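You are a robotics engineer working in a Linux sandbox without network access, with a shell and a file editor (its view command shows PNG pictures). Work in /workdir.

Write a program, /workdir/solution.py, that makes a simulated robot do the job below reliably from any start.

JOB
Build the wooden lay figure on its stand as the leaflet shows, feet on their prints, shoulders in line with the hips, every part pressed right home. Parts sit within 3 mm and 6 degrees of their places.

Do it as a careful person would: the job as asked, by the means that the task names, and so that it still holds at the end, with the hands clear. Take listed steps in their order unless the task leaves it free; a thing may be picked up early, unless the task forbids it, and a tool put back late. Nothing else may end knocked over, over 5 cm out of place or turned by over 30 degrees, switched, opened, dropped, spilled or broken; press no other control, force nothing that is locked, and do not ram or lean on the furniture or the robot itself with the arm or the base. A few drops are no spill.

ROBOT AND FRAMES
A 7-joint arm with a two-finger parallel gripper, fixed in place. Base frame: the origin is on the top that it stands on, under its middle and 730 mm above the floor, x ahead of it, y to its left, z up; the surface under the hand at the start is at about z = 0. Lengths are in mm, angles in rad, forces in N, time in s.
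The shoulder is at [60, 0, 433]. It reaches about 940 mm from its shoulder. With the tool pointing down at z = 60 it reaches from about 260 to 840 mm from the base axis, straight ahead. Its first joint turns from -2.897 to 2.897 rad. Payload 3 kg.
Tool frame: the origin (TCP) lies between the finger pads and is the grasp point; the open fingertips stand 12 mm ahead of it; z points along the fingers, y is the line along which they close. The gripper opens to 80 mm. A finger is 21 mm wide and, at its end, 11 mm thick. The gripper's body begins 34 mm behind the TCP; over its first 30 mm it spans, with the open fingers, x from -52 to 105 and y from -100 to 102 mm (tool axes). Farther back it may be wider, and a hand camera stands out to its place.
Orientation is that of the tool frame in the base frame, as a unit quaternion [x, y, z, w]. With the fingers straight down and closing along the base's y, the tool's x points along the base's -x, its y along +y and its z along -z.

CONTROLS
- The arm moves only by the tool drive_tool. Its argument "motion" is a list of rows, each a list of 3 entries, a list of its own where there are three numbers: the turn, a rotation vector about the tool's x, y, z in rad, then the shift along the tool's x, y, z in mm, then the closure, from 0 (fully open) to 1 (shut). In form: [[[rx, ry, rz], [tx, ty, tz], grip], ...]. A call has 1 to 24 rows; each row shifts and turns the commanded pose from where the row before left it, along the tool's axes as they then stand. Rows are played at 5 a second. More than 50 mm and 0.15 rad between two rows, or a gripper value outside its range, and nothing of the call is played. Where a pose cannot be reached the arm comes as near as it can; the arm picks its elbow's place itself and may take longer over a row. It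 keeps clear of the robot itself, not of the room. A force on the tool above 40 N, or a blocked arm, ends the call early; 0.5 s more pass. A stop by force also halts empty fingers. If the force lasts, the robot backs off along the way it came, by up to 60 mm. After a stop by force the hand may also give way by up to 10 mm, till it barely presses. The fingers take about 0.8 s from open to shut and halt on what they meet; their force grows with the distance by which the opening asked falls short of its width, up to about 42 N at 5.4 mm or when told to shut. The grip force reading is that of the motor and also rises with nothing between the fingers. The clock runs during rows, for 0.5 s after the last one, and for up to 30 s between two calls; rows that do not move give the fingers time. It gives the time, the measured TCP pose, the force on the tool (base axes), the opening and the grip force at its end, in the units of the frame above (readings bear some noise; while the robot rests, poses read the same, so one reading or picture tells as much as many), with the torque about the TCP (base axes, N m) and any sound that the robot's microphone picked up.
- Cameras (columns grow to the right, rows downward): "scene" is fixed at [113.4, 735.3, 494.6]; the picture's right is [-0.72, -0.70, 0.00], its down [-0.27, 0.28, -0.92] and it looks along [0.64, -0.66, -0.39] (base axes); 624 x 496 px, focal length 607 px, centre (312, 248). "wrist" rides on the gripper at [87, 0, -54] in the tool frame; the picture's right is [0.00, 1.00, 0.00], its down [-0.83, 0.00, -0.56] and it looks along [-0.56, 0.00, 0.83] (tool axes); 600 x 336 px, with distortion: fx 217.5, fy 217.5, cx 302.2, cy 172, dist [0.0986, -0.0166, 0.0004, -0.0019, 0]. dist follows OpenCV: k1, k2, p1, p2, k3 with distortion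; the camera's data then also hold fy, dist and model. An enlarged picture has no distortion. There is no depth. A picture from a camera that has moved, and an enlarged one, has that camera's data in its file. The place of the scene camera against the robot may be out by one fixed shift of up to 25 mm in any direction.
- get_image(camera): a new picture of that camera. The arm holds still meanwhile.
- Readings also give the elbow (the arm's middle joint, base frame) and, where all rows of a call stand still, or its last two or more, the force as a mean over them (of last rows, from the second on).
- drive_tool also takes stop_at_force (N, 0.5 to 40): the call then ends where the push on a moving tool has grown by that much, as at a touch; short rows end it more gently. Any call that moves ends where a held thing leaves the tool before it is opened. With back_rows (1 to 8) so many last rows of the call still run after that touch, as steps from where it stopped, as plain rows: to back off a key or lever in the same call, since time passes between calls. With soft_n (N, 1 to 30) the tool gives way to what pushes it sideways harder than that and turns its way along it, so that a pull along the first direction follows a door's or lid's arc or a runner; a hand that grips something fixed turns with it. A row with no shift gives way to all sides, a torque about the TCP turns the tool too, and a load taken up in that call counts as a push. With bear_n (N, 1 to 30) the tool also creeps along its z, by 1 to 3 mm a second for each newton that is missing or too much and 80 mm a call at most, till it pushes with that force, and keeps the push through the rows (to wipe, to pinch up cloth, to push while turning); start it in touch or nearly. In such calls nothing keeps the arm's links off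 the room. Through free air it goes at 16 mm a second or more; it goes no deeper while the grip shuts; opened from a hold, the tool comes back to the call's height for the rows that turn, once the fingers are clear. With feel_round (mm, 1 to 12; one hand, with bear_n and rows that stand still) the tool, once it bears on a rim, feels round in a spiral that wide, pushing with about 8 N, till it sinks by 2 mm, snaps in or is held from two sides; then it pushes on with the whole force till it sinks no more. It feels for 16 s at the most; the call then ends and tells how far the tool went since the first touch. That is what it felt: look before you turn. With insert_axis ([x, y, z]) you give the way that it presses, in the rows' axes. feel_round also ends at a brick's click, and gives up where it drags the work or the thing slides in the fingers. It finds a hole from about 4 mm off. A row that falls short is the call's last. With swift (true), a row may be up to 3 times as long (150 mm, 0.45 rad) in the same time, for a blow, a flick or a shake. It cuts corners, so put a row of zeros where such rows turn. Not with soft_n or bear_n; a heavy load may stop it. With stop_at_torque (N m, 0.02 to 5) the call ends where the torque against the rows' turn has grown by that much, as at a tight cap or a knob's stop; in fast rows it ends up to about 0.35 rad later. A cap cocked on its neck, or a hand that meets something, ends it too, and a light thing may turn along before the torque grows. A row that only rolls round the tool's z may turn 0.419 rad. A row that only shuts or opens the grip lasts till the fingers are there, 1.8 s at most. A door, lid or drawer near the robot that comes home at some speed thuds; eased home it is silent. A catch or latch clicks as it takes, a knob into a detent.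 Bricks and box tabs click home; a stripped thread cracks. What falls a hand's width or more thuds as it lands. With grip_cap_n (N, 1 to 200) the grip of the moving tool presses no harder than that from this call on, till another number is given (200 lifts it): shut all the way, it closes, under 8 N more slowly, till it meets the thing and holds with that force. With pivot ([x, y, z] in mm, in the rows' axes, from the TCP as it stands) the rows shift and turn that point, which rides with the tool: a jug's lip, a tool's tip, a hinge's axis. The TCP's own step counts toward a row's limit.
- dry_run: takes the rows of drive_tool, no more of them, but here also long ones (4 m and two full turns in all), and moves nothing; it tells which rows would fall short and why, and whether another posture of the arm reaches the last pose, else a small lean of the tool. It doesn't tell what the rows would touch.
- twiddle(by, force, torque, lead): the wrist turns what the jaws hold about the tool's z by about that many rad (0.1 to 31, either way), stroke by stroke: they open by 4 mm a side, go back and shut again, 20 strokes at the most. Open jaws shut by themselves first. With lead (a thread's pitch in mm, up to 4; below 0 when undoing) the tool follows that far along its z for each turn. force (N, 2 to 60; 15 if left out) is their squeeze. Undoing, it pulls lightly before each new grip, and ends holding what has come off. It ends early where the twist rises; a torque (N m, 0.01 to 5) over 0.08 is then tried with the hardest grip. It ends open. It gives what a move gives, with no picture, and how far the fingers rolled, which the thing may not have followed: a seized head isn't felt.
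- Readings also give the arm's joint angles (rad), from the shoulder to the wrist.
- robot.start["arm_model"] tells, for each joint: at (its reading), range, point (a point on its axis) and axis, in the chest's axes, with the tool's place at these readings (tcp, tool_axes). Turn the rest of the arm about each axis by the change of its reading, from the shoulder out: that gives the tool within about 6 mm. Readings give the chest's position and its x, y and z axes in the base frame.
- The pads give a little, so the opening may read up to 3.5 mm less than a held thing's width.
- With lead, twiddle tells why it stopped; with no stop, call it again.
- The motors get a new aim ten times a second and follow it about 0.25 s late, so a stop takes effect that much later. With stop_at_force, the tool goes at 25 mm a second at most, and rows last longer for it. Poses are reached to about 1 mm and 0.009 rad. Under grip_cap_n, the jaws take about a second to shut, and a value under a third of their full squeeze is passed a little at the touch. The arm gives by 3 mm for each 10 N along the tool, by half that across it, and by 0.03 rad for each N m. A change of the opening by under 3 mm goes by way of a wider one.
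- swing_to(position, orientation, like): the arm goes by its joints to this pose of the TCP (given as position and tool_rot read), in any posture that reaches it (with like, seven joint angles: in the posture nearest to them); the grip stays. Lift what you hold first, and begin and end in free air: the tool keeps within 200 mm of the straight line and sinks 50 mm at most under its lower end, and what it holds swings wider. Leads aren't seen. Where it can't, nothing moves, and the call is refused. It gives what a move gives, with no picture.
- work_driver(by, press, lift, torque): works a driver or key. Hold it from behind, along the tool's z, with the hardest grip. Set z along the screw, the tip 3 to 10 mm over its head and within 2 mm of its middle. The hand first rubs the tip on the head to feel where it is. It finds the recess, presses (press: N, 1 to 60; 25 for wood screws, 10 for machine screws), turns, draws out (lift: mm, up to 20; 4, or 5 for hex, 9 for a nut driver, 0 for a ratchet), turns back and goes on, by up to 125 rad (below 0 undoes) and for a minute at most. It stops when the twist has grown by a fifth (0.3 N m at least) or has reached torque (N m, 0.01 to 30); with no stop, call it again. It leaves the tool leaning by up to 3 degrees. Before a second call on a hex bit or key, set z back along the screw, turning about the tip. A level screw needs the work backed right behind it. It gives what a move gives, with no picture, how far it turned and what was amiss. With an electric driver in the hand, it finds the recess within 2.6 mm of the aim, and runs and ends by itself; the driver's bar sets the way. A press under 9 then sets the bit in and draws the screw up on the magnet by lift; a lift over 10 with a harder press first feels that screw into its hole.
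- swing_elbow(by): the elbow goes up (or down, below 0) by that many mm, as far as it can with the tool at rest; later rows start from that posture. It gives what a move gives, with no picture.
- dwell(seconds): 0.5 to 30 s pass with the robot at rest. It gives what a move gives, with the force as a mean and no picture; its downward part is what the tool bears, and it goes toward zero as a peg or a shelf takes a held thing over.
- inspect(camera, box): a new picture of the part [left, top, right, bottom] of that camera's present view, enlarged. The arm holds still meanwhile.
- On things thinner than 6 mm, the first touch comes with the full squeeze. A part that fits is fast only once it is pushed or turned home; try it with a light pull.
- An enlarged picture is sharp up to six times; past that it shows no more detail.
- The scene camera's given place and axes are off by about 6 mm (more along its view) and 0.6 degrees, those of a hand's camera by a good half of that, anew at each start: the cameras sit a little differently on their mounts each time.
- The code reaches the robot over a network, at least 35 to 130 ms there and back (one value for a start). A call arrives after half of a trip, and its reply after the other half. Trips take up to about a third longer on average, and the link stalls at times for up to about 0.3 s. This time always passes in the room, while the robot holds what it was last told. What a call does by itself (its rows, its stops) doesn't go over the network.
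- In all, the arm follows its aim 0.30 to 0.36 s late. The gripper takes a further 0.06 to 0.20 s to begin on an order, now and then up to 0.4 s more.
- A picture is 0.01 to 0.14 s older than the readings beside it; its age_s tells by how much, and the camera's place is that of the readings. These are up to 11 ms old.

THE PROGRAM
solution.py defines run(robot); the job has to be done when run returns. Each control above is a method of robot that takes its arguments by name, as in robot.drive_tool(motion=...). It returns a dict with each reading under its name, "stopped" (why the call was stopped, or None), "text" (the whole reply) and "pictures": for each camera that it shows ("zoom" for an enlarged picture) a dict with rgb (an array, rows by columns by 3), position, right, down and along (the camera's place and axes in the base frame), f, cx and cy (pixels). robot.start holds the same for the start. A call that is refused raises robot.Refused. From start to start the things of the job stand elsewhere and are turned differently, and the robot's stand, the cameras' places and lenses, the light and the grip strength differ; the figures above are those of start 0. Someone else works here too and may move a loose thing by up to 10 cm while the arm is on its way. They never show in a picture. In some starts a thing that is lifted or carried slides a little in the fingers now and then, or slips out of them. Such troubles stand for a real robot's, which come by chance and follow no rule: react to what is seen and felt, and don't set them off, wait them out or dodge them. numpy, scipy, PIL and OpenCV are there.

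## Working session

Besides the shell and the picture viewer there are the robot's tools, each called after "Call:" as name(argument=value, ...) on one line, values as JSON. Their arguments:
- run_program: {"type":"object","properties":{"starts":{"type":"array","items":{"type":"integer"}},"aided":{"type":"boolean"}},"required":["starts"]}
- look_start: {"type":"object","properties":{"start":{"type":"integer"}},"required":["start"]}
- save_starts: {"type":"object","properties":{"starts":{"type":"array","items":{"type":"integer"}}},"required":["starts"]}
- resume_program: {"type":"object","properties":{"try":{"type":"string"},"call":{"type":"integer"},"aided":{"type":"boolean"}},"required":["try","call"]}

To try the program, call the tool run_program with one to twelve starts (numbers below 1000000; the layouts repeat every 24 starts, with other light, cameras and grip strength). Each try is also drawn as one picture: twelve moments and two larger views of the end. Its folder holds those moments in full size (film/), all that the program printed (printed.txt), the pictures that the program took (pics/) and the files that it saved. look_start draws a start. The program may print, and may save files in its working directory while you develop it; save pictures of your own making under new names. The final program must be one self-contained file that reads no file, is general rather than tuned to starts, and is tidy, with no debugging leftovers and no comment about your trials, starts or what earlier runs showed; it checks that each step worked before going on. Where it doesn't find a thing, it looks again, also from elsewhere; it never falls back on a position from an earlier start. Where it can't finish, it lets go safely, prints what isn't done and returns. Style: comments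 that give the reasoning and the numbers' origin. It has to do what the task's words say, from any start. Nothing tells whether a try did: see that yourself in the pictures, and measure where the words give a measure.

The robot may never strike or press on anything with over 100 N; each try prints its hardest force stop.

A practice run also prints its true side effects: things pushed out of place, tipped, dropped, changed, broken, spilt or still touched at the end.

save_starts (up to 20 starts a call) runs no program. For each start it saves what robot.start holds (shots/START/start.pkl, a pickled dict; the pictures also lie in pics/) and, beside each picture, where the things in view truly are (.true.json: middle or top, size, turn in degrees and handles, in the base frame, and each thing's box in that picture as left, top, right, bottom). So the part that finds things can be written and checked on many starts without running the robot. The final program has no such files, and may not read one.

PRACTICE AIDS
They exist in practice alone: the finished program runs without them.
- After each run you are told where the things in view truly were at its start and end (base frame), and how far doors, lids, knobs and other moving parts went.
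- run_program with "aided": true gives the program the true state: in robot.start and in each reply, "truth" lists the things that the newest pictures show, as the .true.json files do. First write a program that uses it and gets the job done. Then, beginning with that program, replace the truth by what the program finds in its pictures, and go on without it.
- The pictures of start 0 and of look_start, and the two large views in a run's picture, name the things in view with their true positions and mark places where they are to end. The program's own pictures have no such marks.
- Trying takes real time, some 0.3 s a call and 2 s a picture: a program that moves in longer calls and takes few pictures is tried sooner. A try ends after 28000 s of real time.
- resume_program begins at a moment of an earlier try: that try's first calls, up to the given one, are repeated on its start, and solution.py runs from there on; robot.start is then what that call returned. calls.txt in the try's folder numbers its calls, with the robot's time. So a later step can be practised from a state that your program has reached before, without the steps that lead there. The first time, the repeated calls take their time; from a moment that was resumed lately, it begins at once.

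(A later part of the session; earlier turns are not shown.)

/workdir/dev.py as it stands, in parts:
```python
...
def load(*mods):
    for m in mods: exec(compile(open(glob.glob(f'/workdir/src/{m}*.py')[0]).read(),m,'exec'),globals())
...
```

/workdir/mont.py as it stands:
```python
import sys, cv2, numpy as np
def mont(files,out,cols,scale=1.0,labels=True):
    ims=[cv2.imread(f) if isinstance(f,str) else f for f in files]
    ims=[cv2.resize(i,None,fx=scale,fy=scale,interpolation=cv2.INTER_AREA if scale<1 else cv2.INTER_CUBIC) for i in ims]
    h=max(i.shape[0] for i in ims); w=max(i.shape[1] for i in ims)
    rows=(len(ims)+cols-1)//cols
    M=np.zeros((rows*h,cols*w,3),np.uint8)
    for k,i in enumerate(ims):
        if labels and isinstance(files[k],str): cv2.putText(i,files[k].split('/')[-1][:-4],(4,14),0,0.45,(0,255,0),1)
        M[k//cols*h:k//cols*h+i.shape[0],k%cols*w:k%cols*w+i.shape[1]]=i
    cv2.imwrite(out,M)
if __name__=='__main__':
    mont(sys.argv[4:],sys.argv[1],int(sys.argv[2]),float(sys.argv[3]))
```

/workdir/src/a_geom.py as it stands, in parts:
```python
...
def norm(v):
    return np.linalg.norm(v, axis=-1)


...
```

```bash
cd /workdir && cat src/a_geom.py src/b_shapes.py
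```

```text
import cv2
import numpy as np
from scipy import ndimage
from scipy.optimize import linear_sum_assignment
from scipy.spatial import cKDTree
from scipy.spatial.transform import Rotation

# ---------------------------------------------------------------------------
# Poses: 4 x 4 matrices, mm and rad.
# ---------------------------------------------------------------------------
EX, EY, EZ = np.eye(3)


def pose(rot=None, at=(0, 0, 0)):
    m = np.eye(4)
    m[:3, 3] = at
    if rot is not None:
        m[:3, :3] = rot
    return m


def shift(x, y, z):
    return pose(at=(x, y, z))


def turn(vector):
    return pose(Rotation.from_rotvec(vector).as_matrix())


def rotvec(rot):
    return Rotation.from_matrix(rot[..., :3, :3]).as_rotvec()


def inv(m):
    return np.linalg.inv(m)


def apply(m, points):
    return np.asarray(points) @ m[:3, :3].T + m[:3, 3]


def norm(v):
    return np.linalg.norm(v, axis=-1)


def unit(v):
    return v / (norm(v)[..., None] + 1e-12)


def step(six):
    """The pose for a small shift (first three) and turn (last three)."""
    return shift(*six[:3]) @ turn(six[3:])


def unstep(m):
    return np.r_[m[:3, 3], rotvec(m)]


def angle_between(a, b):
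    return np.arccos(np.clip(unit(a) @ unit(b), -1, 1))


def swing(a, b):
    """The shortest turn that takes direction a to direction b."""
    axis = np.cross(a, b)
    return turn(unit(axis if norm(axis) > 1e-9 else np.cross(a, [.6, .8, 0])) * angle_between(a, b))


def heading(m):
    return np.arctan2(m[1, 0], m[0, 0])


def circle(n):
    return np.arange(n) * 2 * np.pi / n


# ---------------------------------------------------------------------------
# Shapes: stacks of convex rings ("lofts"), with their edges ready to be
# compared with pictures.
# ---------------------------------------------------------------------------
LIGHT, DARK, STEEL, MARK = range(4)  # pale wood, stained wood, metal, flat paint or hole
SIDES = 24


def lathe(profile, stuff, where=np.eye(4)):
    """Rings round z from rows of (z, radius) or (z, x radius, y radius)."""
    a = circle(SIDES)
    rings = [np.c_[row[1] * np.cos(a), row[-1] * np.sin(a), np.full(SIDES, row[0])] for row in profile]
    return apply(where, rings), stuff


def prism(outline, z0, z1, stuff, where=np.eye(4)):
    return apply(where, [np.c_[outline, np.full(len(outline), z)] for z in (z0, z1)]), stuff


def box(low, high, stuff=STEEL, where=np.eye(4)):
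    corners = [(low[0], low[1]), (high[0], low[1]), (high[0], high[1]), (low[0], high[1])]
    return prism(corners, low[2], high[2], stuff, where)


def ball(centre, radius, stuff):
    a = np.radians([-80, -60, -40, -20, 0, 20, 40, 60, 80])
    return lathe(np.c_[radius * np.sin(a), radius * np.cos(a)], stuff, shift(*centre))


class Shape:
    """Edge samples (every `gap` mm) and convex blocks of a list of lofts."""

    def __init__(self, lofts, gap=0.8):
        samples, self.planes, self.blocks = [], [], []
        for rings, stuff in lofts:
            after = np.roll(rings, -1, 1)
            faces = unit(np.cross(after[1:] - rings[:-1], rings[1:] - after[:-1]))
            caps = unit(np.cross(rings, after).sum(1))
            walls = np.concatenate([-caps[:1, None] + 0 * rings[:1], faces, caps[-1:, None] + 0 * rings[:1]])
            for edges in ((rings, after, walls[:-1], walls[1:]),
                          (rings[:-1], rings[1:], np.roll(faces, 1, 1), faces)):
                a, b, left, right = (e.reshape(-1, 3) for e in edges)
                count = np.maximum(1, np.round(norm(b - a) / gap)).astype(int)
                k = np.repeat(np.arange(len(a)), count)
                part = (np.arange(len(k)) - (np.cumsum(count) - count)[k] + 0.5) / count[k]
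                samples.append(np.c_[a[k] + part[:, None] * (b - a)[k], unit(b - a)[k], left[k], right[k],
                                     (norm(b - a) / count)[k], np.full(len(k), stuff)])
            for i in range(len(faces) if stuff != MARK else 0):
                block = rings[i:i + 2].reshape(-1, 3)
                normals = np.r_[np.resize(faces[i], (SIDES, 3)), [-caps[i], caps[i + 1]]]
                # Outer faces are set in a little, so that a shape doesn't hide its own outline.
                inset = np.r_[np.full(SIDES, 0.12), 0.12 * (i == 0), 0.12 * (i == len(faces) - 1)]
                self.planes.append(np.c_[normals, inset - (normals @ block.T).max(1)])
                self.blocks.append((block, stuff))
        samples = np.concatenate(samples)
        self.points, self.tangents, self.left, self.right = (samples[:, i:i + 3] for i in (0, 3, 6, 9))
        self.lengths, self.stuff = samples[:, 12], samples[:, 13].astype(int)
        self.sharp = (self.left * self.right).sum(1) < 0.75
        self.planes = np.array(self.planes, np.float32)
        self.hearts = np.array([b.mean(0) for b, _ in self.blocks])
        self.spans = np.array([norm(b - b.mean(0)).max() for b, _ in self.blocks])
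        self.centre = (self.points.min(0) + self.points.max(0)) / 2
        self.radius = norm(self.points - self.centre).max()
        self.skin = self.points[np.unique(np.floor(self.points / 2.5), axis=0, return_index=True)[1]]

    def hides(self, eye, points):
        """Which points lie behind or inside the shape, seen from `eye` (all in its own frame)."""
        rays = unit(points - eye)
        aside = norm(np.cross(rays[:, None], self.hearts - eye))
        i, k = np.nonzero(aside < self.spans)
        planes = self.planes[k]
        a = planes[:, :, :3] @ eye.astype(np.float32) + planes[:, :, 3]
        b = (planes[:, :, :3] @ points[i, :, None].astype(np.float32))[:, :, 0] + planes[:, :, 3]
        t = a / np.where(a == b, 1e-9, a - b)
        hit = np.where(a > b, t, 0).max(1, initial=0) < np.where(a > b, 1, t).min(1, initial=1)
        return np.bincount(i[hit], minlength=len(points)) > 0

    def inside(self, points, margin=0.0):
        """Which points lie in the shape or within about `margin` of it."""
        i, k = np.nonzero(norm(points[:, None] - self.hearts) < self.spans + margin)
        depth = (self.planes[k, :, :3] @ points[i, :, None].astype(np.float32))[:, :, 0] + self.planes[k, :, 3]
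        return np.bincount(i[depth.max(1, initial=-1e9) < margin], minlength=len(points)) > 0

    def outline(self, eye, most):
        """Up to `most` visible edge samples, and for each whether it is an outline or only a crease."""
        sight = eye - self.points
        left, right = (self.left * sight).sum(1) > 0, (self.right * sight).sum(1) > 0
        rim = left != right
        k = np.flatnonzero(rim | (self.sharp & left & right))
        seen = np.cumsum(self.lengths[k] * norm(np.cross(self.tangents[k], unit(sight[k]))))
        k = np.unique(k[np.searchsorted(seen, (np.arange(most) + 0.5) * seen[-1] / most)])
        k = k[~self.hides(eye, self.points[k])]
        return k, rim[k]


# ---------------------------------------------------------------------------
# The kit. Sizes were measured in enlarged pictures of the parts. Each part's
# origin is the mouth of its bore (an arm's: the root of its peg), z is up as
# it sits in the figure, y is the figure's front.
# ---------------------------------------------------------------------------
PIN_LENGTH = 10.0
PEG_LENGTH = 15.8
LEG_X = 14.4       # the stand's pins and the pelvis' bores, to either side of the middle
SHOULDER_X = 17.9  # the slots in the chest and in the rack, likewise
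MAT_TOP = 8.0
STAND_HEIGHT = 20.0


def pin(z, x=0.0):
    return lathe([(0, 2.47), (7.5, 2.47), (9, 2.03), (PIN_LENGTH, 1.2)], STEEL, shift(x, 0, z))


def oblong(a, b):
    return np.array([(-a, -b), (a, -b), (a, b), (-a, b)])


def bore(x=0.0):
    return lathe([(-0.05, 2.8), (0, 2.8)], MARK, shift(x, 0, 0))


def slots(z):
    return [prism(oblong(4.2, 2.3), z, z + 0.05, MARK, shift(s * SHOULDER_X, 0, 0)) for s in (-1, 1)]


def limb(a, b, profile):
    """A turned piece from a to b; the profile's heights are shares of that length."""
    span = np.subtract(b, a)
    return lathe([(row[0] * norm(span), *row[1:]) for row in profile], LIGHT, shift(*a) @ swing(EZ, span))


def toe(sections):
    """The front of a foot, from rows of (y, half width, underside, top)."""
    a = circle(SIDES)
    return np.array([np.c_[w * np.sin(a), np.full(SIDES, y), (high + low + (high - low) * np.cos(a)) / 2]
                     for y, w, low, high in sections]), LIGHT


def footprint(x):
    a = np.linspace(0, np.pi, 11)
    end = 9.62 * np.c_[np.cos(a), np.sin(a)]
    return prism(np.r_[end + [x, 18.92], [x, -2.58] - end], 0, 0.05, MARK)


SHOULDER, ELBOW, WRIST, FINGERS = np.array([(19.4, 0, -2.0), (40.8, 0, -42.9), (22.9, 0, -75.6), (14.7, 0, -95.0)])
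SHAPES = {name: Shape(lofts) for name, lofts in {
    "foot": [lathe([(0, 8.05), (10.8, 8.05), (13, 6.45)], LIGHT),
             lathe([(13, 5.4), (16.4, 7.55), (20, 6.35)], LIGHT), pin(20), bore(),
             toe([(6, 6, 0.3, 11), (12, 7.95, 0.2, 10.1), (18, 8.15, 0.2, 8.3), (23, 7.5, 0.2, 6.6),
                  (27, 5, 0.5, 4.3), (28, 2.7, 0.8, 3.1)])],
    "shin": [lathe([(0, 6.5), (12, 6.8), (24, 7.9), (36, 9.05), (44, 8.85), (52, 8.1), (56, 7)], LIGHT),
             pin(56), bore()],
    "thigh": [lathe([(0, 6), (2.5, 7.35), (6, 8.1), (9.5, 7.8), (12, 6.75)], DARK), pin(64), bore(),
              lathe([(12, 7.45), (24, 9.2), (36, 10.3), (48, 11.4), (56, 11.15), (61, 9.8), (64, 7.8)], LIGHT)],
    "pelvis": [lathe([(0, 24.6, 13.4), (1.5, 26, 15.2), (10, 26.1, 16.4), (19, 22.5, 15), (26.5, 18.5, 13.2),
                      (28, 16.5, 12.3)], LIGHT), pin(28), bore(-LEG_X), bore(LEG_X)],
    "waist": [lathe([(0, 9.45), (4, 12.1), (8.5, 12.9), (13, 12.15), (17, 9.5)], DARK), pin(17), bore()],
    "chest": [lathe([(0, 15, 11), (1.5, 16.2, 12.8), (10, 19, 14.4), (23, 24, 16.9), (32, 26.7, 16.6),
                     (42, 27.4, 13.7), (44, 25.8, 12)], LIGHT), pin(44), bore(), *slots(44)],
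    "neck": [lathe([(0, 7.4), (3, 7.25), (8, 6.6), (13, 6.7), (16, 6.5)], DARK), pin(16), bore()],
    "head": [lathe([(0, 5.85), (3, 8.2), (8, 10.2), (14, 11.85), (20, 12.65), (25, 11.85), (29, 10), (32, 6.85),
                    (34, 2)], LIGHT), bore()],
    "arm": [ball(SHOULDER, 8.8, DARK), ball(ELBOW, 6.55, DARK), ball(WRIST, 4.6, DARK),
            limb(SHOULDER, ELBOW, [(0.1, 5.85), (0.35, 7.7), (0.6, 7), (0.92, 5.9)]),
            limb(ELBOW, WRIST, [(0.08, 5.3), (0.35, 6.5), (0.6, 5.65), (0.94, 4.2)]),
            limb(WRIST, FINGERS, [(0.15, 3.6, 3.6), (0.45, 3.7, 4.5), (1, 2.5, 2.5)]),
            box((-4.6, -3.35, 0), (12, 3.35, 3.7)),
            (np.array([np.c_[oblong(a, b), [z] * 4] for z, a, b in
                       ((-PEG_LENGTH, 2.8, 1.0), (-13.4, 3.85, 2), (0, 3.85, 2))]), STEEL)],
}.items()}
HEIGHT = {"foot": 20, "shin": 56, "thigh": 64, "pelvis": 28, "waist": 17, "chest": 44, "neck": 16, "head": 34}

# The stand's origin is the middle of its top; the rack's and the mat's lie on the mat.
STAND_MARKS = [footprint(-LEG_X), footprint(LEG_X), pin(0, -LEG_X), pin(0, LEG_X)]
PRINTS = Shape(STAND_MARKS)
DISC = Shape([lathe([(-STAND_HEIGHT, 60), (-6, 60), (0, 54)], DARK)], gap=2.5)
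RACK = Shape([box((-26.2, -8, 90.3), (26.2, 8, 109.3)), box((-8, -7.5, 5), (8, 7.5, 90.3)),
              box((-25, -15, 0), (25, 15, 5)), *slots(109.3)], gap=1.5)

# ---------------------------------------------------------------------------
# The hand, in the tool frame, measured in the scene camera's pictures.
# ---------------------------------------------------------------------------
FINGERTIP = 12.0
GROOVE = 2.5  # where the two V grooves of a pad cross, along z
# One finger, for y > 0 and with its pad's face at y = 0: the pad with its cut corners, the slant, the root.
FINGER_LOFTS = [(np.array([np.c_[oblong(a, b) + [0, y], [z] * 4] for z, a, b, y in rows]), STEEL) for rows in (
    ((-7.5, 9.8, 7.8, 7.2), (9.5, 9.8, 7.8, 7.2), (12.5, 7, 7.8, 7.2)),
    ((-36, 11, 8, 18), (-20, 11, 6, 20), (-7.5, 10, 4.5, 11)))]
FINGER = Shape(FINGER_LOFTS, gap=2)
HALF_TURN = turn([0, 0, np.pi])


def fingers_at(tool, opening):
    return [(FINGER, tool @ side @ shift(0, opening / 2, 0)) for side in (np.eye(4), HALF_TURN)]


def hand_blockers(view):
    return fingers_at(view.tool, view.opening) + ([] if view.name == "wrist" else [(PALM, view.tool)])


PALM = Shape([box((-21, -101, -105), (21, 103, -33)), box((-53, -18, -87), (-26, 18, -45)),
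              box((72, -15, -88), (110, 15, -48)), lathe([(-270, 62), (-105, 50)], STEEL)], gap=10)
```

```bash
cd /workdir && cat src/c_fit.py exp/lib0.py dev.py
```

```text
# ---------------------------------------------------------------------------
# Fitting shapes to the edges in pictures.
# ---------------------------------------------------------------------------
class View:
    """A picture without distortion, with the camera's pose and the hand's state at that moment."""

    def __init__(self, name, picture, eye, tool, opening):
        self.name, self.eye, self.tool, self.opening = name, eye, tool, opening
        self.rgb = np.asarray(picture["rgb"], np.uint8)
        self.f = picture["f"]
        self.middle = np.array([picture["cx"], picture["cy"]]) - 0.5  # pixel centres at whole numbers
        self.size = np.array(self.rgb.shape[1::-1])
        self.smooth = cv2.GaussianBlur(self.rgb.astype(np.float32), (0, 0), 0.7)

    def project(self, points):
        local = apply(inv(self.eye), points)
        return self.f * local[..., :2] / np.maximum(local[..., 2:], 1) + self.middle

    def shows(self, pixels, border=0):
        return ((pixels >= border) & (pixels <= self.size - 1 - border)).all(-1)

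    def rays(self, pixels):
        flat = (np.asarray(pixels) - self.middle) / self.f
        return np.concatenate([flat, np.ones_like(flat[..., :1])], -1) @ self.eye[:3, :3].T

    def on_level(self, pixels, z):
        rays = self.rays(pixels)
        return self.eye[:3, 3] + rays * (z - self.eye[2, 3]) / np.minimum(rays[..., 2:], -1e-3)

    def draw(self, shape, where, stuffs=(LIGHT, DARK, STEEL), mask=None):
        """The shape's silhouette as a mask."""
        mask = np.zeros(self.rgb.shape[:2], np.uint8) if mask is None else mask
        blocks = [b for b, stuff in shape.blocks if stuff in stuffs]
        if blocks:
            pixels = np.clip(self.project(apply(where, np.concatenate(blocks))), -3e4, 3e4)
            for corners in np.split((pixels * 8).astype(np.int32), np.cumsum([len(b) for b in blocks])[:-1]):
                cv2.fillConvexPoly(mask, cv2.convexHull(corners), 1, shift=3)
        return mask

    def edges_across(self, pixels, normals, reach, stuff):
        """The four best edges on a line of +-reach pixels through each point: (offsets, strengths 0..1)."""
        along = np.arange(-reach - 2, reach + 3)
        sideways = normals[:, ::-1] * [1, -1]
        colours = 0
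        for aside in (-1.5, 0, 1.5):
            at = (pixels + aside * sideways)[:, None] + along[:, None] * normals[:, None]
            colours = colours + cv2.remap(self.smooth, at.astype(np.float32), None, cv2.INTER_LINEAR,
                                          borderMode=cv2.BORDER_REPLICATE) / 3
        light, warmth = colours.mean(2), colours[..., 0] - colours[..., 2]
        level = ndimage.uniform_filter1d(light, 9, axis=1)[:, 1:-1] + 25
        fall = warmth[:, :-2] - warmth[:, 2:]
        # Wood is warmer than nearly all that lies behind it, so a rise in warmth counts for less there.
        fall = np.where((stuff <= DARK)[:, None] & (fall < 0), 0.5 * fall, fall)
        slope = np.hypot(light[:, :-2] - light[:, 2:], 1.2 * fall) / level
        before, here, after = slope[:, :-2], slope[:, 1:-1], slope[:, 2:]
        peaks = np.where((here >= before) & (here > after), here, 0)
        best = np.argsort(-peaks, 1)[:, :4]
        before, here, after, peak = (np.take_along_axis(v, best, 1) for v in (before, here, after, peaks))
        between = np.clip(0.5 * (before - after) / np.minimum(before - 2 * here + after, -1e-9), -0.5, 0.5)
        # A contrast of 8 % counts half: about that of the mat's grid lines; the parts' outlines have 30 % or more.
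        return best - reach + between, peak ** 2 / (peak ** 2 + 0.08 ** 2) * np.sqrt(peak / (
            peak.max(1, keepdims=True) + 1e-9))


class Body:
    """A shape with a pose in the base frame or, when held, in the tool frame.

    `doubt` says how far the pose may be off: three shifts and three turns, in the axes `about`.
    """

    def __init__(self, shape, where, doubt=(5, 5, 5, 0.2, 0.2, 0.2), held=False, about=np.eye(4)):
        self.shape, self.pose, self.held = shape, where.copy(), held
        self.doubt, self.about, self.expected = np.array(doubt, float), about, where.copy()
        self.support, self.spread, self.seen = 0.0, self.doubt, 0

    def place_in(self, view):
        return view.tool @ self.pose if self.held else self.pose


def outline_in(view, body, blockers, most=140):
    """The body's visible edge points: own coordinates, pixels, outward normals, weights and stuff."""
    where, eye = body.place_in(view), view.eye[:3, 3]
    k, rim = body.shape.outline(apply(inv(where), eye), most)
    points = apply(where, body.shape.points[k])
    pixels = view.project(points)
    keep = view.shows(pixels, 3)
    sight = unit(points - eye)
    for shape, place in blockers:
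        if norm(np.cross(sight, apply(place, shape.centre) - eye)).min(initial=1e9) < shape.radius:
            back = inv(place)
            keep &= ~shape.hides(apply(back, eye), apply(back, points))
    k, rim, points, pixels = k[keep], rim[keep], points[keep], pixels[keep]
    tangents = unit(view.project(points + 0.1 * body.shape.tangents[k] @ where[:3, :3].T) - pixels)
    normals = tangents[:, ::-1] * [1, -1]
    outward = view.project(points + 0.1 * (body.shape.left[k] + body.shape.right[k]) @ where[:3, :3].T) - pixels
    normals *= np.where((normals * outward).sum(1) < 0, -1, 1)[:, None]
    stuff = np.where(rim, body.shape.stuff[k], MARK)
    return body.shape.points[k], pixels, normals, np.where(rim, 1.0, 0.35), stuff


def fit(bodies, views, searches, others=(), cameras=None):
    """Move the bodies till their outlines lie on edges in all the views.

    `searches` gives, round by round, how many mm to look to either side. `others` only hide things.
    `cameras` maps a camera's name to the doubt in its own pose; the corrections found are returned.
    """
    cameras = cameras or {}
    names, first_view = list(cameras), 6 * (len(bodies) + len(cameras))
    fixes = {name: np.eye(4) for name in names}
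    # Each view may also be displaced by the noise of the pose readings, about 0.1 mm.
    doubts = np.concatenate([b.doubt for b in bodies] + [cameras[n] for n in names] + [[0.12] * 2 * len(views)])
    prior = np.diag(1 / doubts ** 2)
    for search in searches:
        rows, offsets, strengths, weights, owners, grain = [], [], [], [], [], []
        for v, view in enumerate(views):
            hand = hand_blockers(view)
            for b, body in enumerate(bodies):
                blockers = hand + [(o.shape, o.place_in(view)) for o in [*bodies, *others] if o is not body]
                own, pixels, normals, weight, stuff = outline_in(view, body, blockers)
                if len(own) < 5:
                    continue
                to_camera = inv(view.eye) @ body.place_in(view)
                x = apply(to_camera, own)
                mm = x[:, 2].mean() / view.f  # mm per pixel
                offset, strength = view.edges_across(pixels, normals, int(np.clip(search / mm, 2, 40)) + 1, stuff)
                push = np.c_[normals, -(normals * x[:, :2]).sum(1) / x[:, 2]] * (view.f * mm / x[:, 2:])
                row = np.zeros((len(own), len(doubts)))
                own_push = push @ (to_camera @ body.about)[:3, :3]
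                row[:, 6 * b:6 * b + 6] = np.c_[own_push, np.cross(apply(inv(body.about), own), own_push)]
                if view.name in cameras:
                    c = 6 * (len(bodies) + names.index(view.name))
                    row[:, c:c + 6] = -np.c_[push, np.cross(x, push)]
                if not (body.held and view.name == "wrist"):
                    row[:, first_view + 2 * v:first_view + 2 * v + 2] = normals
                rows.append(row), offsets.append(offset * mm), strengths.append(strength), weights.append(weight)
                owners.append(np.full(len(own), b)), grain.append(np.full(len(own), np.hypot(0.12, 0.7 * mm)))
        if not rows:
            break
        rows, offsets, strengths, weights, owners, grain = map(
            np.concatenate, (rows, offsets, strengths, weights, owners, grain))
        so_far = np.concatenate([unstep(inv(b.expected @ b.about) @ b.pose @ b.about) for b in bodies]
                                + [unstep(fixes[n]) for n in names] + [np.zeros(2 * len(views))])
        change = np.zeros(len(doubts))
        # Every edge near a point pulls on it; the window narrows so that the consistent ones win.
        for width in np.geomspace(0.6 * search, 0.15 * search, 8):
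            width = np.maximum(width, grain)
            near = strengths * np.exp(-0.5 * ((offsets - (rows @ change)[:, None]) / width[:, None]) ** 2)
            total = near.sum(1) + 1e-9
            # Neighbouring points err together: about four of them tell as much as one.
            pull = weights * total / (total + 0.25) / (4 * width ** 2)
            info = rows.T @ (rows * pull[:, None]) + prior
            change = np.linalg.solve(info, rows.T @ (pull * (near * offsets).sum(1) / total) - prior @ so_far)
        miss = (offsets - (rows @ change)[:, None]) / (1.6 * grain[:, None])
        agree = (strengths * np.exp(-0.5 * miss ** 2)).max(1)
        spread = np.sqrt(np.diag(np.linalg.inv(info)))
        for b, body in enumerate(bodies):
            body.pose = body.pose @ body.about @ step(change[6 * b:6 * b + 6]) @ inv(body.about)
            mine = weights * (owners == b)
            body.seen, body.spread = mine.sum(), spread[6 * b:6 * b + 6]
            body.support = (mine * agree).sum() / (mine.sum() + 5)
        for n, name in enumerate(names):
            fix = step(change[6 * (len(bodies) + n):][:6])
            fixes[name] = fixes[name] @ fix
            for view in views:
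                if view.name == name:
                    view.eye = view.eye @ fix
    return fixes
import numpy as np, pickle, time, cv2
from scipy.spatial.transform import Rotation as Rot
def T(R=None,p=(0,0,0)):
    M=np.eye(4); M[:3,3]=p
    if R is not None: M[:3,:3]=R
    return M
def rv(v): return Rot.from_rotvec(v).as_matrix()
def Rz(a): return rv([0,0,a])
def Ry(a): return rv([0,a,0])
def Rx(a): return rv([a,0,0])
DOWN=np.diag([-1.,1,-1])
CAMP=np.array([87.,0,-54])
class Bot:
    def __init__(s,robot):
        s.r=robot; s.log=[]; s.grip=0.; s.take(robot.start); s.cmd=s.pose.copy(); s.truth=robot.start.get('truth')
        s.wr=robot.start['pictures']['wrist']; s.sc=robot.start['pictures']['scene']
        s.camT=np.linalg.inv(s.pose)@T(np.c_[s.wr['right'],s.wr['down'],s.wr['along']],s.wr['position'])
    def take(s,res):
        s.res=res
        s.pose=T(Rot.from_quat(res['tool_rot']).as_matrix(),res['position']); s.q=np.array(res['joint angles'])
    def rows(s,G,grip,step=40,turn=0.13,n=None,frm=None):
        A=s.cmd if frm is None else frm
        w=Rot.from_matrix(A[:3,:3].T@G[:3,:3]).as_rotvec(); d=G[:3,3]-A[:3,3]
        n=n or max(1,int(np.ceil(max(np.linalg.norm(d)/step,np.linalg.norm(w)/turn))))
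        out=[];R=A[:3,:3]
        for i in range(n):
            out.append([list(map(float,w/n)),list(map(float,R.T@d/n)),float(grip)]); R=R@rv(w/n)
        return out
    def go(s,G,grip=None,step=40,n=None,still=0,say=True,frm=None,**kw):
        if grip is not None: s.grip=grip
        rows=s.rows(G,s.grip,step,n=n,frm=frm)+[[[0,0,0],[0,0,0],float(s.grip)]]*still
        for i in range(0,len(rows),24):
            res=s.r.drive_tool(motion=rows[i:i+24],**kw); s.take(res)
            if res['stopped']: break
        s.cmd=G.copy()
        if say: s.say(G)
        return res
    def say(s,G):
        res=s.res
        e=s.pose[:3,3]-G[:3,3]; w=Rot.from_matrix(s.pose[:3,:3]@G[:3,:3].T).as_rotvec()
        extra=[l for l in res['text'].split('\n') if l.split(':')[0] not in ('clock','position','tool_rot','force','moment','grip_width','grasp_force','joint angles','elbow','chest position','chest axes',"joints allow a turn about the tool's z of")]
        print('t%.1f'%res['clock'],'p',np.round(s.pose[:3,3],1),'err',np.round(e,1),np.round(w*1000,1),'F',res['force'],'M',res['moment'],'w',res['grip_width'],res['grasp_force'],res['stopped'] or '',extra or '')
    def swing(s,G,like=None):
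        kw={} if like is None else {'like':list(map(float,like))}
        res=s.r.swing_to(position=list(map(float,G[:3,3])),orientation=list(map(float,Rot.from_matrix(G[:3,:3]).as_quat())),**kw)
        s.take(res); s.cmd=G.copy(); s.say(G)
    def zoom(s,X,half,tag,cam='wrist'):
        if cam=='wrist':
            C=s.pose@s.camT; p=s.wr; x=C[:3,:3].T@(np.array(X)-C[:3,3]); W,H=600,336
            u=x[:2]/x[2]; r2=u@u; u=u*(1+p['dist'][0]*r2+p['dist'][1]*r2*r2)
        else:
            p=s.sc; x=np.array([p['right'],p['down'],p['along']])@(np.array(X)-p['position']); u=x[:2]/x[2]; W,H=624,496
        c=u*p['f']+[p['cx'],p['cy']]; hh=max(half*p['f']/x[2],H/12); hh=min(hh,H/2); hw=hh*W/H
        c=np.clip(c,[hw,hh],[W-hw,H-hh])
        res=s.r.inspect(camera=cam,box=[int(round(v)) for v in (c[0]-hw,c[1]-hh,c[0]+hw,c[1]+hh)])
        s.log.append(dict(tag=tag,cam=cam,pic=res['pictures']['zoom'],pose=s.pose.copy(),q=s.q.copy(),w=s.res['grip_width'],truth=res.get('truth')))
        return res
    def img(s,tag,cam='wrist'):
        res=s.r.get_image(camera=cam)
        s.log.append(dict(tag=tag,cam=cam,pic=res['pictures'][cam],pose=s.pose.copy(),q=s.q.copy(),w=s.res['grip_width'],truth=res.get('truth')))
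        return res
    def save(s): pickle.dump(s.log,open('log.pkl','wb'))
def view(X,yaw,dist,off,tilt=0):
    """tool pose with X at angle off (from tool z) and dist from the camera"""
    R=Rz(yaw)@DOWN@Ry(tilt)
    return T(R,np.array(X)-R@(CAMP+dist*np.array([-np.sin(off),0,np.cos(off)])))
def find(truth,name): return [x for x in truth if name in x['name']]
class Kin:
    def __init__(s,start):
        m=start['arm_model']; c=np.array(start['chest position'])
        s.at=np.array(m['at']); s.lim=np.array(m['range']); s.pt=np.array(m['point'])+c
        s.ax=np.array(m['axis']); s.ax/=np.linalg.norm(s.ax,axis=1)[:,None]
        s.tool=T(np.array(m['tool_axes']).T,np.array(m['tcp'])+c)
        s.K=np.array([np.cross(np.eye(3),a) for a in s.ax])
    def fk(s,Q):
        Q=np.atleast_2d(Q); n=len(Q); R=np.tile(np.eye(3),(n,1,1)); p=np.zeros((n,3)); P=[];A=[]
        for i in range(7):
            P.append(R@s.pt[i]+p); A.append(R@s.ax[i]); d=(Q[:,i]-s.at[i])[:,None,None]
            R=R@(np.eye(3)+np.sin(d)*s.K[i]+(1-np.cos(d))*(s.K[i]@s.K[i])); p=P[-1]-R@s.pt[i]
        M=np.tile(np.eye(4),(n,1,1)); M[:,:3,:3]=R; M[:,:3,3]=p
        return M@s.tool,np.stack(P,1),np.stack(A,1)
    def ik(s,G,Q,it=60):
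        G=G.reshape(-1,4,4); Q=np.broadcast_to(Q,(len(G),7)).copy()
        for k in range(it):
            M,P,A=s.fk(Q)
            e=np.c_[(G[:,:3,3]-M[:,:3,3])/300,Rot.from_matrix(G[:,:3,:3]@M[:,:3,:3].transpose(0,2,1)).as_rotvec()]
            J=np.concatenate([np.cross(A,M[:,None,:3,3]-P)/300,A],2)
            Ji=J@np.linalg.inv(J.transpose(0,2,1)@J+1e-3*np.eye(6))
            dq=(Ji@e[:,:,None])[:,:,0]
            dq*=np.minimum(1,.3/(np.abs(dq).max(1,keepdims=True)+1e-9))
            Q=np.clip(Q+dq,s.lim[:,0]+.05,s.lim[:,1]-.05)
        return Q,np.linalg.norm(e,axis=1)<.004
    def seed(s,G):
        az=np.arctan2(G[1,3],G[0,3]-60); yaw=np.arctan2(-G[0,1],G[1,1])
        q7=(az-yaw+.785+np.pi)%(2*np.pi)-np.pi-.785
        return np.array([az,.3,0,2.,0,.8,np.clip(q7,-3.5,2)])
def jgo(b,kin,G,**kw):
    q,ok=kin.ik(G,kin.seed(G))
    if not ok[0]: print('no ik'); return False
    q=q[0]; n=int(np.abs(q-b.q).max()/.09)+2
    M=kin.fk(b.q+np.linspace(0,1,n+1)[1:,None]*(q-b.q))[0]; M[-1]=G
    zmin=min(b.cmd[2,3],G[2,3]); M[:,2,3]=np.maximum(M[:,2,3],zmin)
    rows=[];A=b.cmd
    for m in M:
        m[:3,:3]=Rot.from_matrix(m[:3,:3]).as_matrix()
        rows+=b.rows(m,b.grip,step=48,turn=.145,frm=A); A=m
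    for i in range(0,len(rows),24):
        b.take(b.r.drive_tool(motion=rows[i:i+24]))
    b.cmd=G.copy(); b.say(G); return True
def fine(b,G,n=2,tol=.35):
    for i in range(n):
        e=G[:3,3]-b.pose[:3,3]; w=Rot.from_matrix(G[:3,:3]@b.pose[:3,:3].T).as_rotvec()
        if np.linalg.norm(e)<tol and np.linalg.norm(w)<.005: break
        b.go(G,frm=b.pose,still=1,say=False)
    b.cmd=G.copy()
def up(G,d): return T(None,[0,0,d])@G
import pickle,glob,sys,time
def load(*mods):
    for m in mods: exec(compile(open(glob.glob(f'/workdir/src/{m}*.py')[0]).read(),m,'exec'),globals())
load('a_','b_','c_')
np.set_printoptions(suppress=True,precision=2,linewidth=170)
from mont import mont
def campose(p):
    U,_,V=np.linalg.svd(np.c_[p['right'],p['down'],p['along']]); return pose(U@V,p['position'])
MOUNT0=pose(Rotation.from_euler('ZYX',[90,0,-34.2],degrees=True).as_matrix(),[87,0,-54])
def logviews(run,mount=MOUNT0,sfix=np.eye(4)):
    out=[]
    for l in pickle.load(open(glob.glob(f'/workdir/runs/{run}*/log.pkl')[0],'rb')):
        C=campose(l['pic']); tool=l['pose'].copy()
        if l['cam']=='wrist': tool[:3,:3]=C[:3,:3]@MOUNT0[:3,:3].T; C=tool@mount
        else: C=C@sfix
        v=View(l['cam'],l['pic'],C,tool,l['w']); v.tag=l['tag']; out.append(v)
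    return out
def overlay(view,bodies,others=(),k=2,most=400):
    im=cv2.resize(view.rgb[:,:,::-1].copy(),None,fx=k,fy=k,interpolation=cv2.INTER_CUBIC)
    for b in bodies:
        own,px,n,w,st=outline_in(view,b,hand_blockers(view)+[(o.shape,o.place_in(view)) for o in [*bodies,*others] if o is not b],most)
        for p,ww in zip(px,w): cv2.circle(im,tuple(int(x) for x in ((p+.5)*k-.5)*8),6,(0,255,0) if ww==1 else (255,255,0),-1,cv2.LINE_AA,3)
    return im
def fmt(m): return str(np.round(m[:3,3],2))+str(np.round(Rotation.from_matrix(m[:3,:3]).as_euler('ZYX',degrees=True),2))
def shapefit(make,x0,groups,rounds=(1.5,1,.7,.5),sig=1.0):
    """groups: list of (body, views). Alternates pose fits and a shape step."""
    x=np.array(x0,float); sig=np.broadcast_to(sig,x.shape)
    for s in rounds:
        sh=Shape(make(x)); A=[];r=[];W=[]
        alt=[Shape(make(x+.1*e*np.minimum(sig,1)),gap=.25) for e in np.eye(len(x))]; base=Shape(make(x),gap=.25)
        for g,(b,vs) in enumerate(groups):
            b.shape=sh; fit([b],vs,[s,s*.7])
            for v in vs:
                own,px,n,w,st=outline_in(v,b,hand_blockers(v),300)
                if len(own)<5: continue
                mm=norm(apply(b.place_in(v),b.shape.centre)-v.eye[:3,3])/v.f
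                off,stg=v.edges_across(px,n,int(s/mm)+2,st); off=off*mm
                sc=stg*np.exp(-.5*(off/(.6*s))**2); j=sc.argmax(1); o=off[np.arange(len(j)),j]; ww=w*sc.max(1)
                def dist(shape,P):
                    e=apply(inv(P),v.eye[:3,3]); sight=e-shape.points
                    l,rr=(shape.left*sight).sum(1)>0,(shape.right*sight).sum(1)>0
                    k=np.flatnonzero((l!=rr)|(shape.sharp&l&rr))
                    q=v.project(apply(P,shape.points[k])); t=unit(v.project(apply(P,shape.points[k]+.1*shape.tangents[k]))-q)
                    i=cKDTree(np.c_[q*mm,.15*shape.points[k]]).query(np.c_[px*mm,.15*own])[1]
                    nn=t[i,::-1]*[1,-1]; nn*=np.sign((nn*n).sum(1))[:,None]
                    return ((q[i]-px)*nn).sum(1)*mm
                P=b.place_in(v); d0=dist(base,P)
                J=np.zeros((len(own),len(x)+6*len(groups)))
                for i,a in enumerate(alt): J[:,i]=np.clip((dist(a,P)-d0)/(.1*min(sig[i],1)),-60*(sig[i]<.2)-2,60*(sig[i]<.2)+2)
                for i in range(6):
                    e=np.zeros(6); e[i]=1e-3; J[:,len(x)+6*g+i]=((v.project(apply(P@step(e),own))-px)*n).sum(1)*mm/1e-3
                A.append(J);r.append(o);W.append(ww)
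        A=np.vstack(A);r=np.concatenate(r);W=np.concatenate(W)/(.15**2)/3
        pr=np.r_[1/sig**2,np.concatenate([1/b.doubt**2 for b,_ in groups])]
        d=np.linalg.solve(A.T@(A*W[:,None])+np.diag(pr),A.T@(W*r)-np.r_[(x-x0)/sig**2,np.zeros(6*len(groups))])
        x+=d[:len(x)]
        for g,(b,_) in enumerate(groups): b.pose=b.pose@step(d[len(x)+6*g:][:6])
    sh=Shape(make(x))
    for b,vs in groups: b.shape=sh; fit([b],vs,[.5,.5])
    print('rms %.3f'%np.sqrt((W*r*r).sum()/W.sum()),'support',np.array([b.support for b,_ in groups]),'x',np.round(x,2).tolist())
    return x
def stadium(w,y0,y1,n=10):
    a=np.linspace(0,np.pi,n+1); return np.r_[np.c_[w*np.cos(a),y1-w+w*np.sin(a)],np.c_[-w*np.cos(a),y0+w-w*np.sin(a)]]
```

```bash
cd /workdir && grep -v '^$' runs/010_start21/printed.txt | cut -c1-220 | sed -n 151,200p; ls runs/010_start21 | head -20; python3 - <<'E'
import pickle
s=pickle.load(open('shots/21/start.pkl','rb'))
print(s.keys()); print(s['arm_model']); print(s['text'][:1500])
E
```

```text
[ 658.25 -440.97    7.42][-77.7   0.1   0. ] 0.13786432829447112
t404.8 p [ 655.8 -438.8  308.8] err [-2.4  2.2 -8.3] [2.8 0.3 6.9] F [0.6, 0.4, 0.0] M [-0.01, 0.02, 0.01] w 32.2 0.0  
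t413.2 p [ 658.2 -441.1   64.1] err [-0.  -0.1 -0. ] [ 1.3  1.6 -0. ] F [0.3, -0.8, 0.8] M [0.0, -0.02, -0.02] w 0.2 27.4  ['mean force: [0.0, 0.14, 0.25]']
t418.7 p [ 480.3 -339.2  316.7] err [-0.6  0.1 -0.4] [ 0.8  1.8 -3.1] F [-0.3, -1.4, -1.2] M [-0.02, -0.01, -0.03] w 0.2 27.4  
in hand [-0.26 -0.03  0.7 ][ 0.2  0.3 -0. ] 0.07069869214367976
t422.2 p [ 480.9 -339.5  281.2] err [ 0.1 -0.2 12.1] [-4.1  1.2  0.3] F [-0.3, -0.2, -0.9] M [-0.02, 0.01, -0.05] w 0.2 27.6  
t423.6 p [ 481.9 -339.7  274.3] err [ 1.1 -0.4  5.2] [-4.1  1.2  0.3] F [-0.4, 0.6, 0.4] M [0.0, 0.01, -0.01] w 0.2 27.5  ['mean force: [-0.05, 0.07, -0.01]']
t424.9 p [ 481.8 -338.8  268.9] err [ 1.   0.5 -0.2] [-4.1  1.2  0.3] F [0.3, 1.3, -0.2] M [0.04, 0.01, 0.0] w 0.2 27.3  ['mean force: [0.26, 0.21, 0.21]']
t426.2 p [ 481.9 -338.7  265.7] err [ 1.1  0.6 -3.4] [-4.1  1.2  0.3] F [-1.0, -0.3, 0.8] M [-0.01, 0.02, 0.02] w 0.2 27.6  ['mean force: [0.15, -0.01, -0.04]']
t427.6 p [ 482.7 -339.9  263.3] err [ 1.9 -0.6 -5.8] [-4.1  1.2  0.3] F [-0.1, -0.1, -0.2] M [0.04, 0.0, 0.0] w 0.2 27.5  ['mean force: [0.23, -0.01, -0.22]']
t428.9 p [ 482.6 -339.5  265.3] err [ 1.8 -0.2 -3.8] [-4.1  1.2  0.3] F [0.9, 0.6, 0.7] M [0.01, -0.01, 0.0] w 0.2 26.7  ['mean force: [-0.09, 0.33, -0.08]']
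done [ 0.    0.05 -0.01][-0.5  0.4 -0. ] 0.1266933472797788
== neck
no ik
no ik
[ 328. -254.    8.][101.   0.   0.] 0.0
t436.7 p [ 327.9 -251.6  334.2] err [-0.1  2.4  1.1] [-0.8 -1.8 -2.3] F [-0.9, 0.1, -0.8] M [0.01, 0.01, -0.03] w 31.5 0.1  
t445.8 p [ 331.5 -256.1  115.7] err [ 3.5 -2.1 79. ] [-68.   60.6 -25.4] F [0.1, 0.1, 1.8] M [-0.04, -0.02, 0.02] w 0.1 30.1  ['mean force: [0.15, 0.13, 0.63]', 'stops so far: 5, the hardest at 56 N']
t451.0 p [ 500.5 -323.9  409.2] err [19.6 15.4 76.1] [-66.6  53.6 -19.1] F [0.6, -0.1, 1.0] M [0.01, -0.02, -0.03] w 0.1 30.1  ['stops so far: 5, the hardest at 56 N']
in hand [-0.02  0.08 -0.22][0.5 0.  0.2] 0.06981872290973622
t457.1 p [ 479.8 -339.6  298.3] err [-1.1 -0.3 12.3] [ 5.2 -4.9 -3.1] F [0.1, -0.2, 0.6] M [0.0, 0.04, -0.03] w 0.1 30.1  ['stops so far: 5, the hardest at 56 N']
t458.4 p [ 480.2 -340.   291. ] err [-0.7 -0.7  5. ] [ 7.8 -3.8 -3.1] F [-0.7, 0.3, 0.4] M [0.0, -0.02, 0.03] w 0.1 29.8  ['mean force: [0.41, 0.04, 0.15]', 'stops so far: 5, the hardest at 56 N']
t459.8 p [ 480.5 -340.   286.5] err [-0.4 -0.7  0.5] [ 5.2 -4.9 -3.1] F [0.0, -0.3, -0.2] M [-0.01, 0.03, -0.01] w 0.1 30.0  ['mean force: [0.11, 0.12, -0.04]', 'stops so far: 5, the hardest at 56 N']
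t461.1 p [ 480.5 -340.2  283.6] err [-0.4 -0.9 -2.4] [ 7.8 -3.8 -3.1] F [-0.4, 0.1, -0.3] M [0.04, 0.0, -0.01] w 0.1 30.2  ['mean force: [-0.02, 0.2, -0.16]', 'stops so far: 5, the hardest at 56 N']
t462.4 p [ 480.5 -340.1  281.5] err [-0.4 -0.8 -4.5] [ 7.8 -3.8 -3.1] F [-0.4, -0.1, 0.0] M [0.01, 0.03, 0.0] w 0.1 30.3  ['mean force: [-0.18, 0.01, -0.24]', 'stops so far: 5, the hardest at 56 N']
t463.8 p [ 479.3 -340.   282.7] err [-1.6 -0.7 -3.3] [ 7.8 -3.8 -3.1] F [0.2, -0.4, 0.3] M [0.0, 0.01, 0.01] w 0.1 30.6  ['mean force: [0.32, 0.25, -0.46]', 'stops so far: 5, the hardest at 56 N']
done [-0.09  0.18 -2.57][-0.2  0.4 -0.8] 0.1027400130489238
calls.txt
film
film.png
log.pkl
mount.npy
pics
printed.txt
solution.py
dict_keys(['stopped', 'text', 'clock', 'position', 'tool_rot', 'force', 'moment', 'grip_width', 'grasp_force', 'joint angles', 'elbow', 'chest position', 'chest axes', 'pictures', 'arm_model'])
{'at': [-0.61837, -0.30264, -0.00628, 2.68292, -0.00279, 0.76166, -0.62273], 'range': [[-2.86234, 2.86234], [-1.72788, 1.72788], [-2.86234, 2.86234], [0.10472, 3.03687], [-2.86234, 2.86234], [-0.57596, 3.12414], [-3.64774, 2.07694]], 'point': [[60.0, 0.0, 0.0], [60.0, 0.0, 0.0], [-16.8, 54.6, 301.7], [47.1, 8.5, 326.3], [310.8, -180.9, 105.2], [310.8, -180.9, 105.2], [382.2, -232.2, -1.8]], 'axis': [[0.0, 0.0, 1.0], [0.5797, 0.8148, 0.0], [-0.2429, 0.1728, 0.9545], [0.5846, 0.8113, 0.0019], [0.5606, -0.4023, -0.7238], [0.5829, 0.8125, -0.0001], [-0.0002, 0.0, -1.0]], 'slides': [False, False, False, False, False, False, False], 'tcp': [382.2, -232.2, -101.8], 'tool_axes': [[-1.0, -0.0004, 0.0002], [-0.0004, 1.0, 0.0], [-0.0002, 0.0, -1.0]]}
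clock: 0.0
position: [382.5, -232.0, 331.3]
tool_rot: [0.0, 1.0, 0.0, 0.0]
force: [0.5, -0.6, 0.6]
moment: [0.01, 0.0, 0.01]
grip_width: 80.3
grasp_force: 0.1
joint angles: [-0.618, -0.302, -0.007, 2.683, -0.003, 0.761, -0.623]
elbow: [46.6, 10.2, 757.3]
chest position: [0.0, 0.1, 433.1]
chest axes: [[1.0, 0.0004, 0.0], [-0.0004, 1.0, 0.0], [0.0, 0.0, 1.0]]
```

View /workdir/start0/pics/000_scene.png

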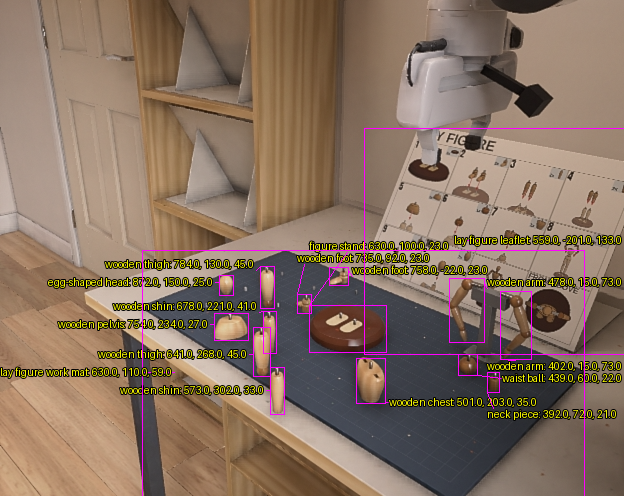

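View /workdir/start0/pics/000_wrist.png

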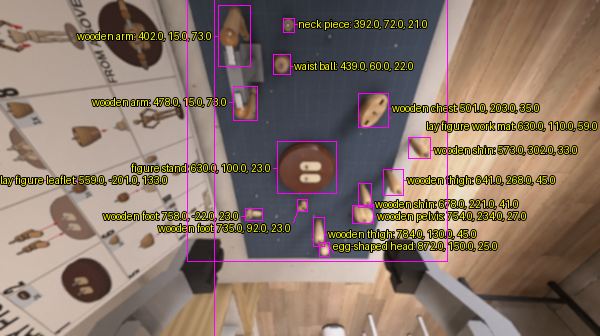

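```bash
cd /workdir && grep -n -i "force\b.*stop\|stopped\|blocked" runs/010_start21/calls.txt | head; sed -n 1,3p runs/010_start21/calls.txt | cut -c1-200; python3 - <<'E'
import json,glob,numpy as np
for s in range(24):
    f=sorted(glob.glob(f'shots/{s}/pics/*scene*.true.json'))[0]; t=json.load(open(f))
    t=t if isinstance(t,list) else t.get('things',t)
    st=[x for x in t if 'stand' in x['name']][0]; ya=np.radians(st['yaw']-180); R=np.array([[np.cos(ya),np.sin(ya)],[-np.sin(ya),np.cos(ya)]])
    if s==0: print([x for x in t if 'leaflet' in x['name'] or 'mat' in x['name']])
    L=[x for x in t if 'leaflet' in x['name']][0]
    rel=lambda x:R@(np.array(x['centre'][:2])-st['centre'][:2])
    P=np.array([rel(x) for x in t if not any(k in x['name'] for k in('leaflet','mat','stand'))])
    print(s,st['centre'][:2],round(np.degrees(ya))%360,'leaf',rel(L).round(),round((L['yaw']-st['yaw']+180)%360-180),L['size'],'n',len(P),'x',P[:,0].min().round(),P[:,0].max().round(),'y',P[:,1].min().round(),P[:,1].max().round(),'dmin',np.sort(np.linalg.norm(P,axis=1))[:2].round(), 'base',(R@-np.array(st['centre'][:2])).round())
E
ls runs/008*/pics | head -40; cat ml.py
```

```text
1 2.8 s drive_tool
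2 3.7 s drive_tool
3 3.8 s inspect
[{'name': 'lay figure work mat', 'centre': [630.0, 110.0, 59.0], 'size': [620.0, 340.0, 118.0], 'yaw': -180.0, 'tilt': 0, 'foot_top_z': [0.0, 118.0], 'box': [142, 250, 584, 496]}, {'name': 'lay figure leaflet', 'centre': [559.0, -201.0, 133.0], 'size': [420.0, 193.0, 265.0], 'yaw': 178.0, 'tilt': 0, 'foot_top_z': [0.0, 265.0], 'box': [364, 128, 624, 354]}]
0 [630.0, 100.0] 0 leaf [ -71. -301.] -2 [420.0, 193.0, 265.0] n 13 x -238.0 242.0 y -122.0 202.0 dmin [105. 130.] base [-630. -100.]
000_scene.json
000_scene.png
000_wrist.json
000_wrist.png
006_zoom.json
006_zoom.png
013_zoom.json
013_zoom.png
015_zoom.json
015_zoom.png
018_zoom.json
018_zoom.png
022_zoom.json
022_zoom.png
037_zoom.json
037_zoom.png
044_zoom.json
044_zoom.png
047_zoom.json
047_zoom.png
049_zoom.json
049_zoom.png
053_zoom.json
053_zoom.png
069_zoom.json
069_zoom.png
076_zoom.json
076_zoom.png
080_zoom.json
080_zoom.png
083_zoom.json
083_zoom.png
087_zoom.json
087_zoom.png
103_zoom.json
103_zoom.png
109_zoom.json
109_zoom.png
113_zoom.json
113_zoom.png
import sys,pickle,cv2
from mont import mont
L=pickle.load(open(sys.argv[1]+'/log.pkl','rb'))
if len(sys.argv)==2: print([(i,l['tag']) for i,l in enumerate(L)]); sys.exit()
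idx=eval(sys.argv[4])
ims=[]
for i in idx:
    im=L[i]['pic']['rgb'][:,:,::-1].copy(); cv2.putText(im,str(i),(4,20),0,.7,(0,255,0),2); ims.append(im)
mont(ims,'v/a.jpg',int(sys.argv[2]),float(sys.argv[3]))Traceback (most recent call last):
  File "<stdin>", line 7, in <module>
IndexError: list index out of range
```

```bash
cd /workdir && ls shots/1 shots/1/pics | head; ls pics | head -5; find shots -name '*.true.json' | head -5;  find . -name '*.true.json' | wc -l; cat mont.py; python3 ml.py runs/008_start19
```

```text
shots/1:
pics
start.pkl

shots/1/pics:
000_scene.json
000_scene.png
000_scene.true.json
000_wrist.json
000_wrist.png
shots/3/pics/000_wrist.true.json
shots/3/pics/000_scene.true.json
shots/23/pics/000_wrist.true.json
shots/23/pics/000_scene.true.json
shots/8/pics/000_wrist.true.json
48
import sys, cv2, numpy as np
def mont(files,out,cols,scale=1.0,labels=True):
    ims=[cv2.imread(f) if isinstance(f,str) else f for f in files]
    ims=[cv2.resize(i,None,fx=scale,fy=scale,interpolation=cv2.INTER_AREA if scale<1 else cv2.INTER_CUBIC) for i in ims]
    h=max(i.shape[0] for i in ims); w=max(i.shape[1] for i in ims)
    rows=(len(ims)+cols-1)//cols
    M=np.zeros((rows*h,cols*w,3),np.uint8)
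    for k,i in enumerate(ims):
        if labels and isinstance(files[k],str): cv2.putText(i,files[k].split('/')[-1][:-4],(4,14),0,0.45,(0,255,0),1)
        M[k//cols*h:k//cols*h+i.shape[0],k%cols*w:k%cols*w+i.shape[1]]=i
    cv2.imwrite(out,M)
if __name__=='__main__':
    mont(sys.argv[4:],sys.argv[1],int(sys.argv[2]),float(sys.argv[3]))
[(0, 'foot pre'), (1, 'foot hand'), (2, 'foot show'), (3, 'foot show'), (4, 'foot show'), (5, 'shin pre'), (6, 'shin hand'), (7, 'shin show'), (8, 'shin show'), (9, 'shin show'), (10, 'thigh pre'), (11, 'thigh hand'), (12, 'thigh show'), (13, 'thigh show'), (14, 'thigh show'), (15, 'pelvis pre'), (16, 'pelvis hand'), (17, 'pelvis show'), (18, 'pelvis show'), (19, 'pelvis show'), (20, 'waist pre'), (21, 'waist hand'), (22, 'waist show'), (23, 'waist show'), (24, 'waist show'), (25, 'chest pre'), (26, 'chest hand'), (27, 'chest show'), (28, 'chest show'), (29, 'chest show'), (30, 'neck pre'), (31, 'neck hand'), (32, 'neck show'), (33, 'neck show'), (34, 'neck show'), (35, 'head pre'), (36, 'head hand'), (37, 'head show'), (38, 'head show'), (39, 'head show'), (40, 'arm pre'), (41, 'arm hand'), (42, 'arm show'), (43, 'arm show'), (44, 'arm show'), (45, 'arm show'), (46, 'arm show'), (47, 'arm show')]
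```

```bash
cd /workdir && cat >> dev.py <<'E'
import json
def truth_of(s):
    t=json.load(open(f'/workdir/shots/{s}/pics/000_scene.true.json'))
    t2=json.load(open(f'/workdir/shots/{s}/pics/000_wrist.true.json'))
    return t+[x for x in t2 if not any(x['name']==y['name'] and x['centre']==y['centre'] for y in t)]
E
python3 - <<'E'
from dev import *
import os
for s in range(24):
    if not os.path.exists(f'shots/{s}/pics/000_scene.true.json'): print(s,'none'); continue
    t=truth_of(s)
    try:
        st=[x for x in t if 'stand' in x['name']][0]; ya=np.radians(st['yaw']-180); R=np.array([[np.cos(ya),np.sin(ya)],[-np.sin(ya),np.cos(ya)]])
        L=[x for x in t if 'leaflet' in x['name']][0]
    except Exception as e: print(s,[x['name'] for x in t]); continue
    rel=lambda x:R@(np.array(x['centre'][:2])-st['centre'][:2])
    P=np.array([rel(x) for x in t if not any(k in x['name'] for k in('leaflet','mat','stand'))])
    print(s,st['centre'][:2],round(np.degrees(ya))%360,'leaf',rel(L).round(),round((L['yaw']-st['yaw']+180)%360-180),'n',len(P),'x',P[:,0].min().round(),P[:,0].max().round(),'y',P[:,1].min().round(),P[:,1].max().round(),'dmin',np.sort(np.linalg.norm(P,axis=1))[:2].round(), 'base',(R@-np.array(st['centre'][:2])).round())
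E
python3 mont.py v/a.jpg 3 0.7 $(for s in 1 2 4 7 11 14; do echo shots/$s/pics/000_scene.png; done)
```

```text
Traceback (most recent call last):
  File "<stdin>", line 5, in <module>
  File "/workdir/dev.py", line 68, in truth_of
    return t+[x for x in t2 if not any(x['name']==y['name'] and x['centre']==y['centre'] for y in t)]
                                   ~~~^^^^^^^^^^^^^^^^^^^^^^^^^^^^^^^^^^^^^^^^^^^^^^^^^^^^^^^^^^^^^^
  File "/workdir/dev.py", line 68, in <genexpr>
    return t+[x for x in t2 if not any(x['name']==y['name'] and x['centre']==y['centre'] for y in t)]
                                       ~^^^^^^^^
TypeError: string indices must be integers, not 'str'
```

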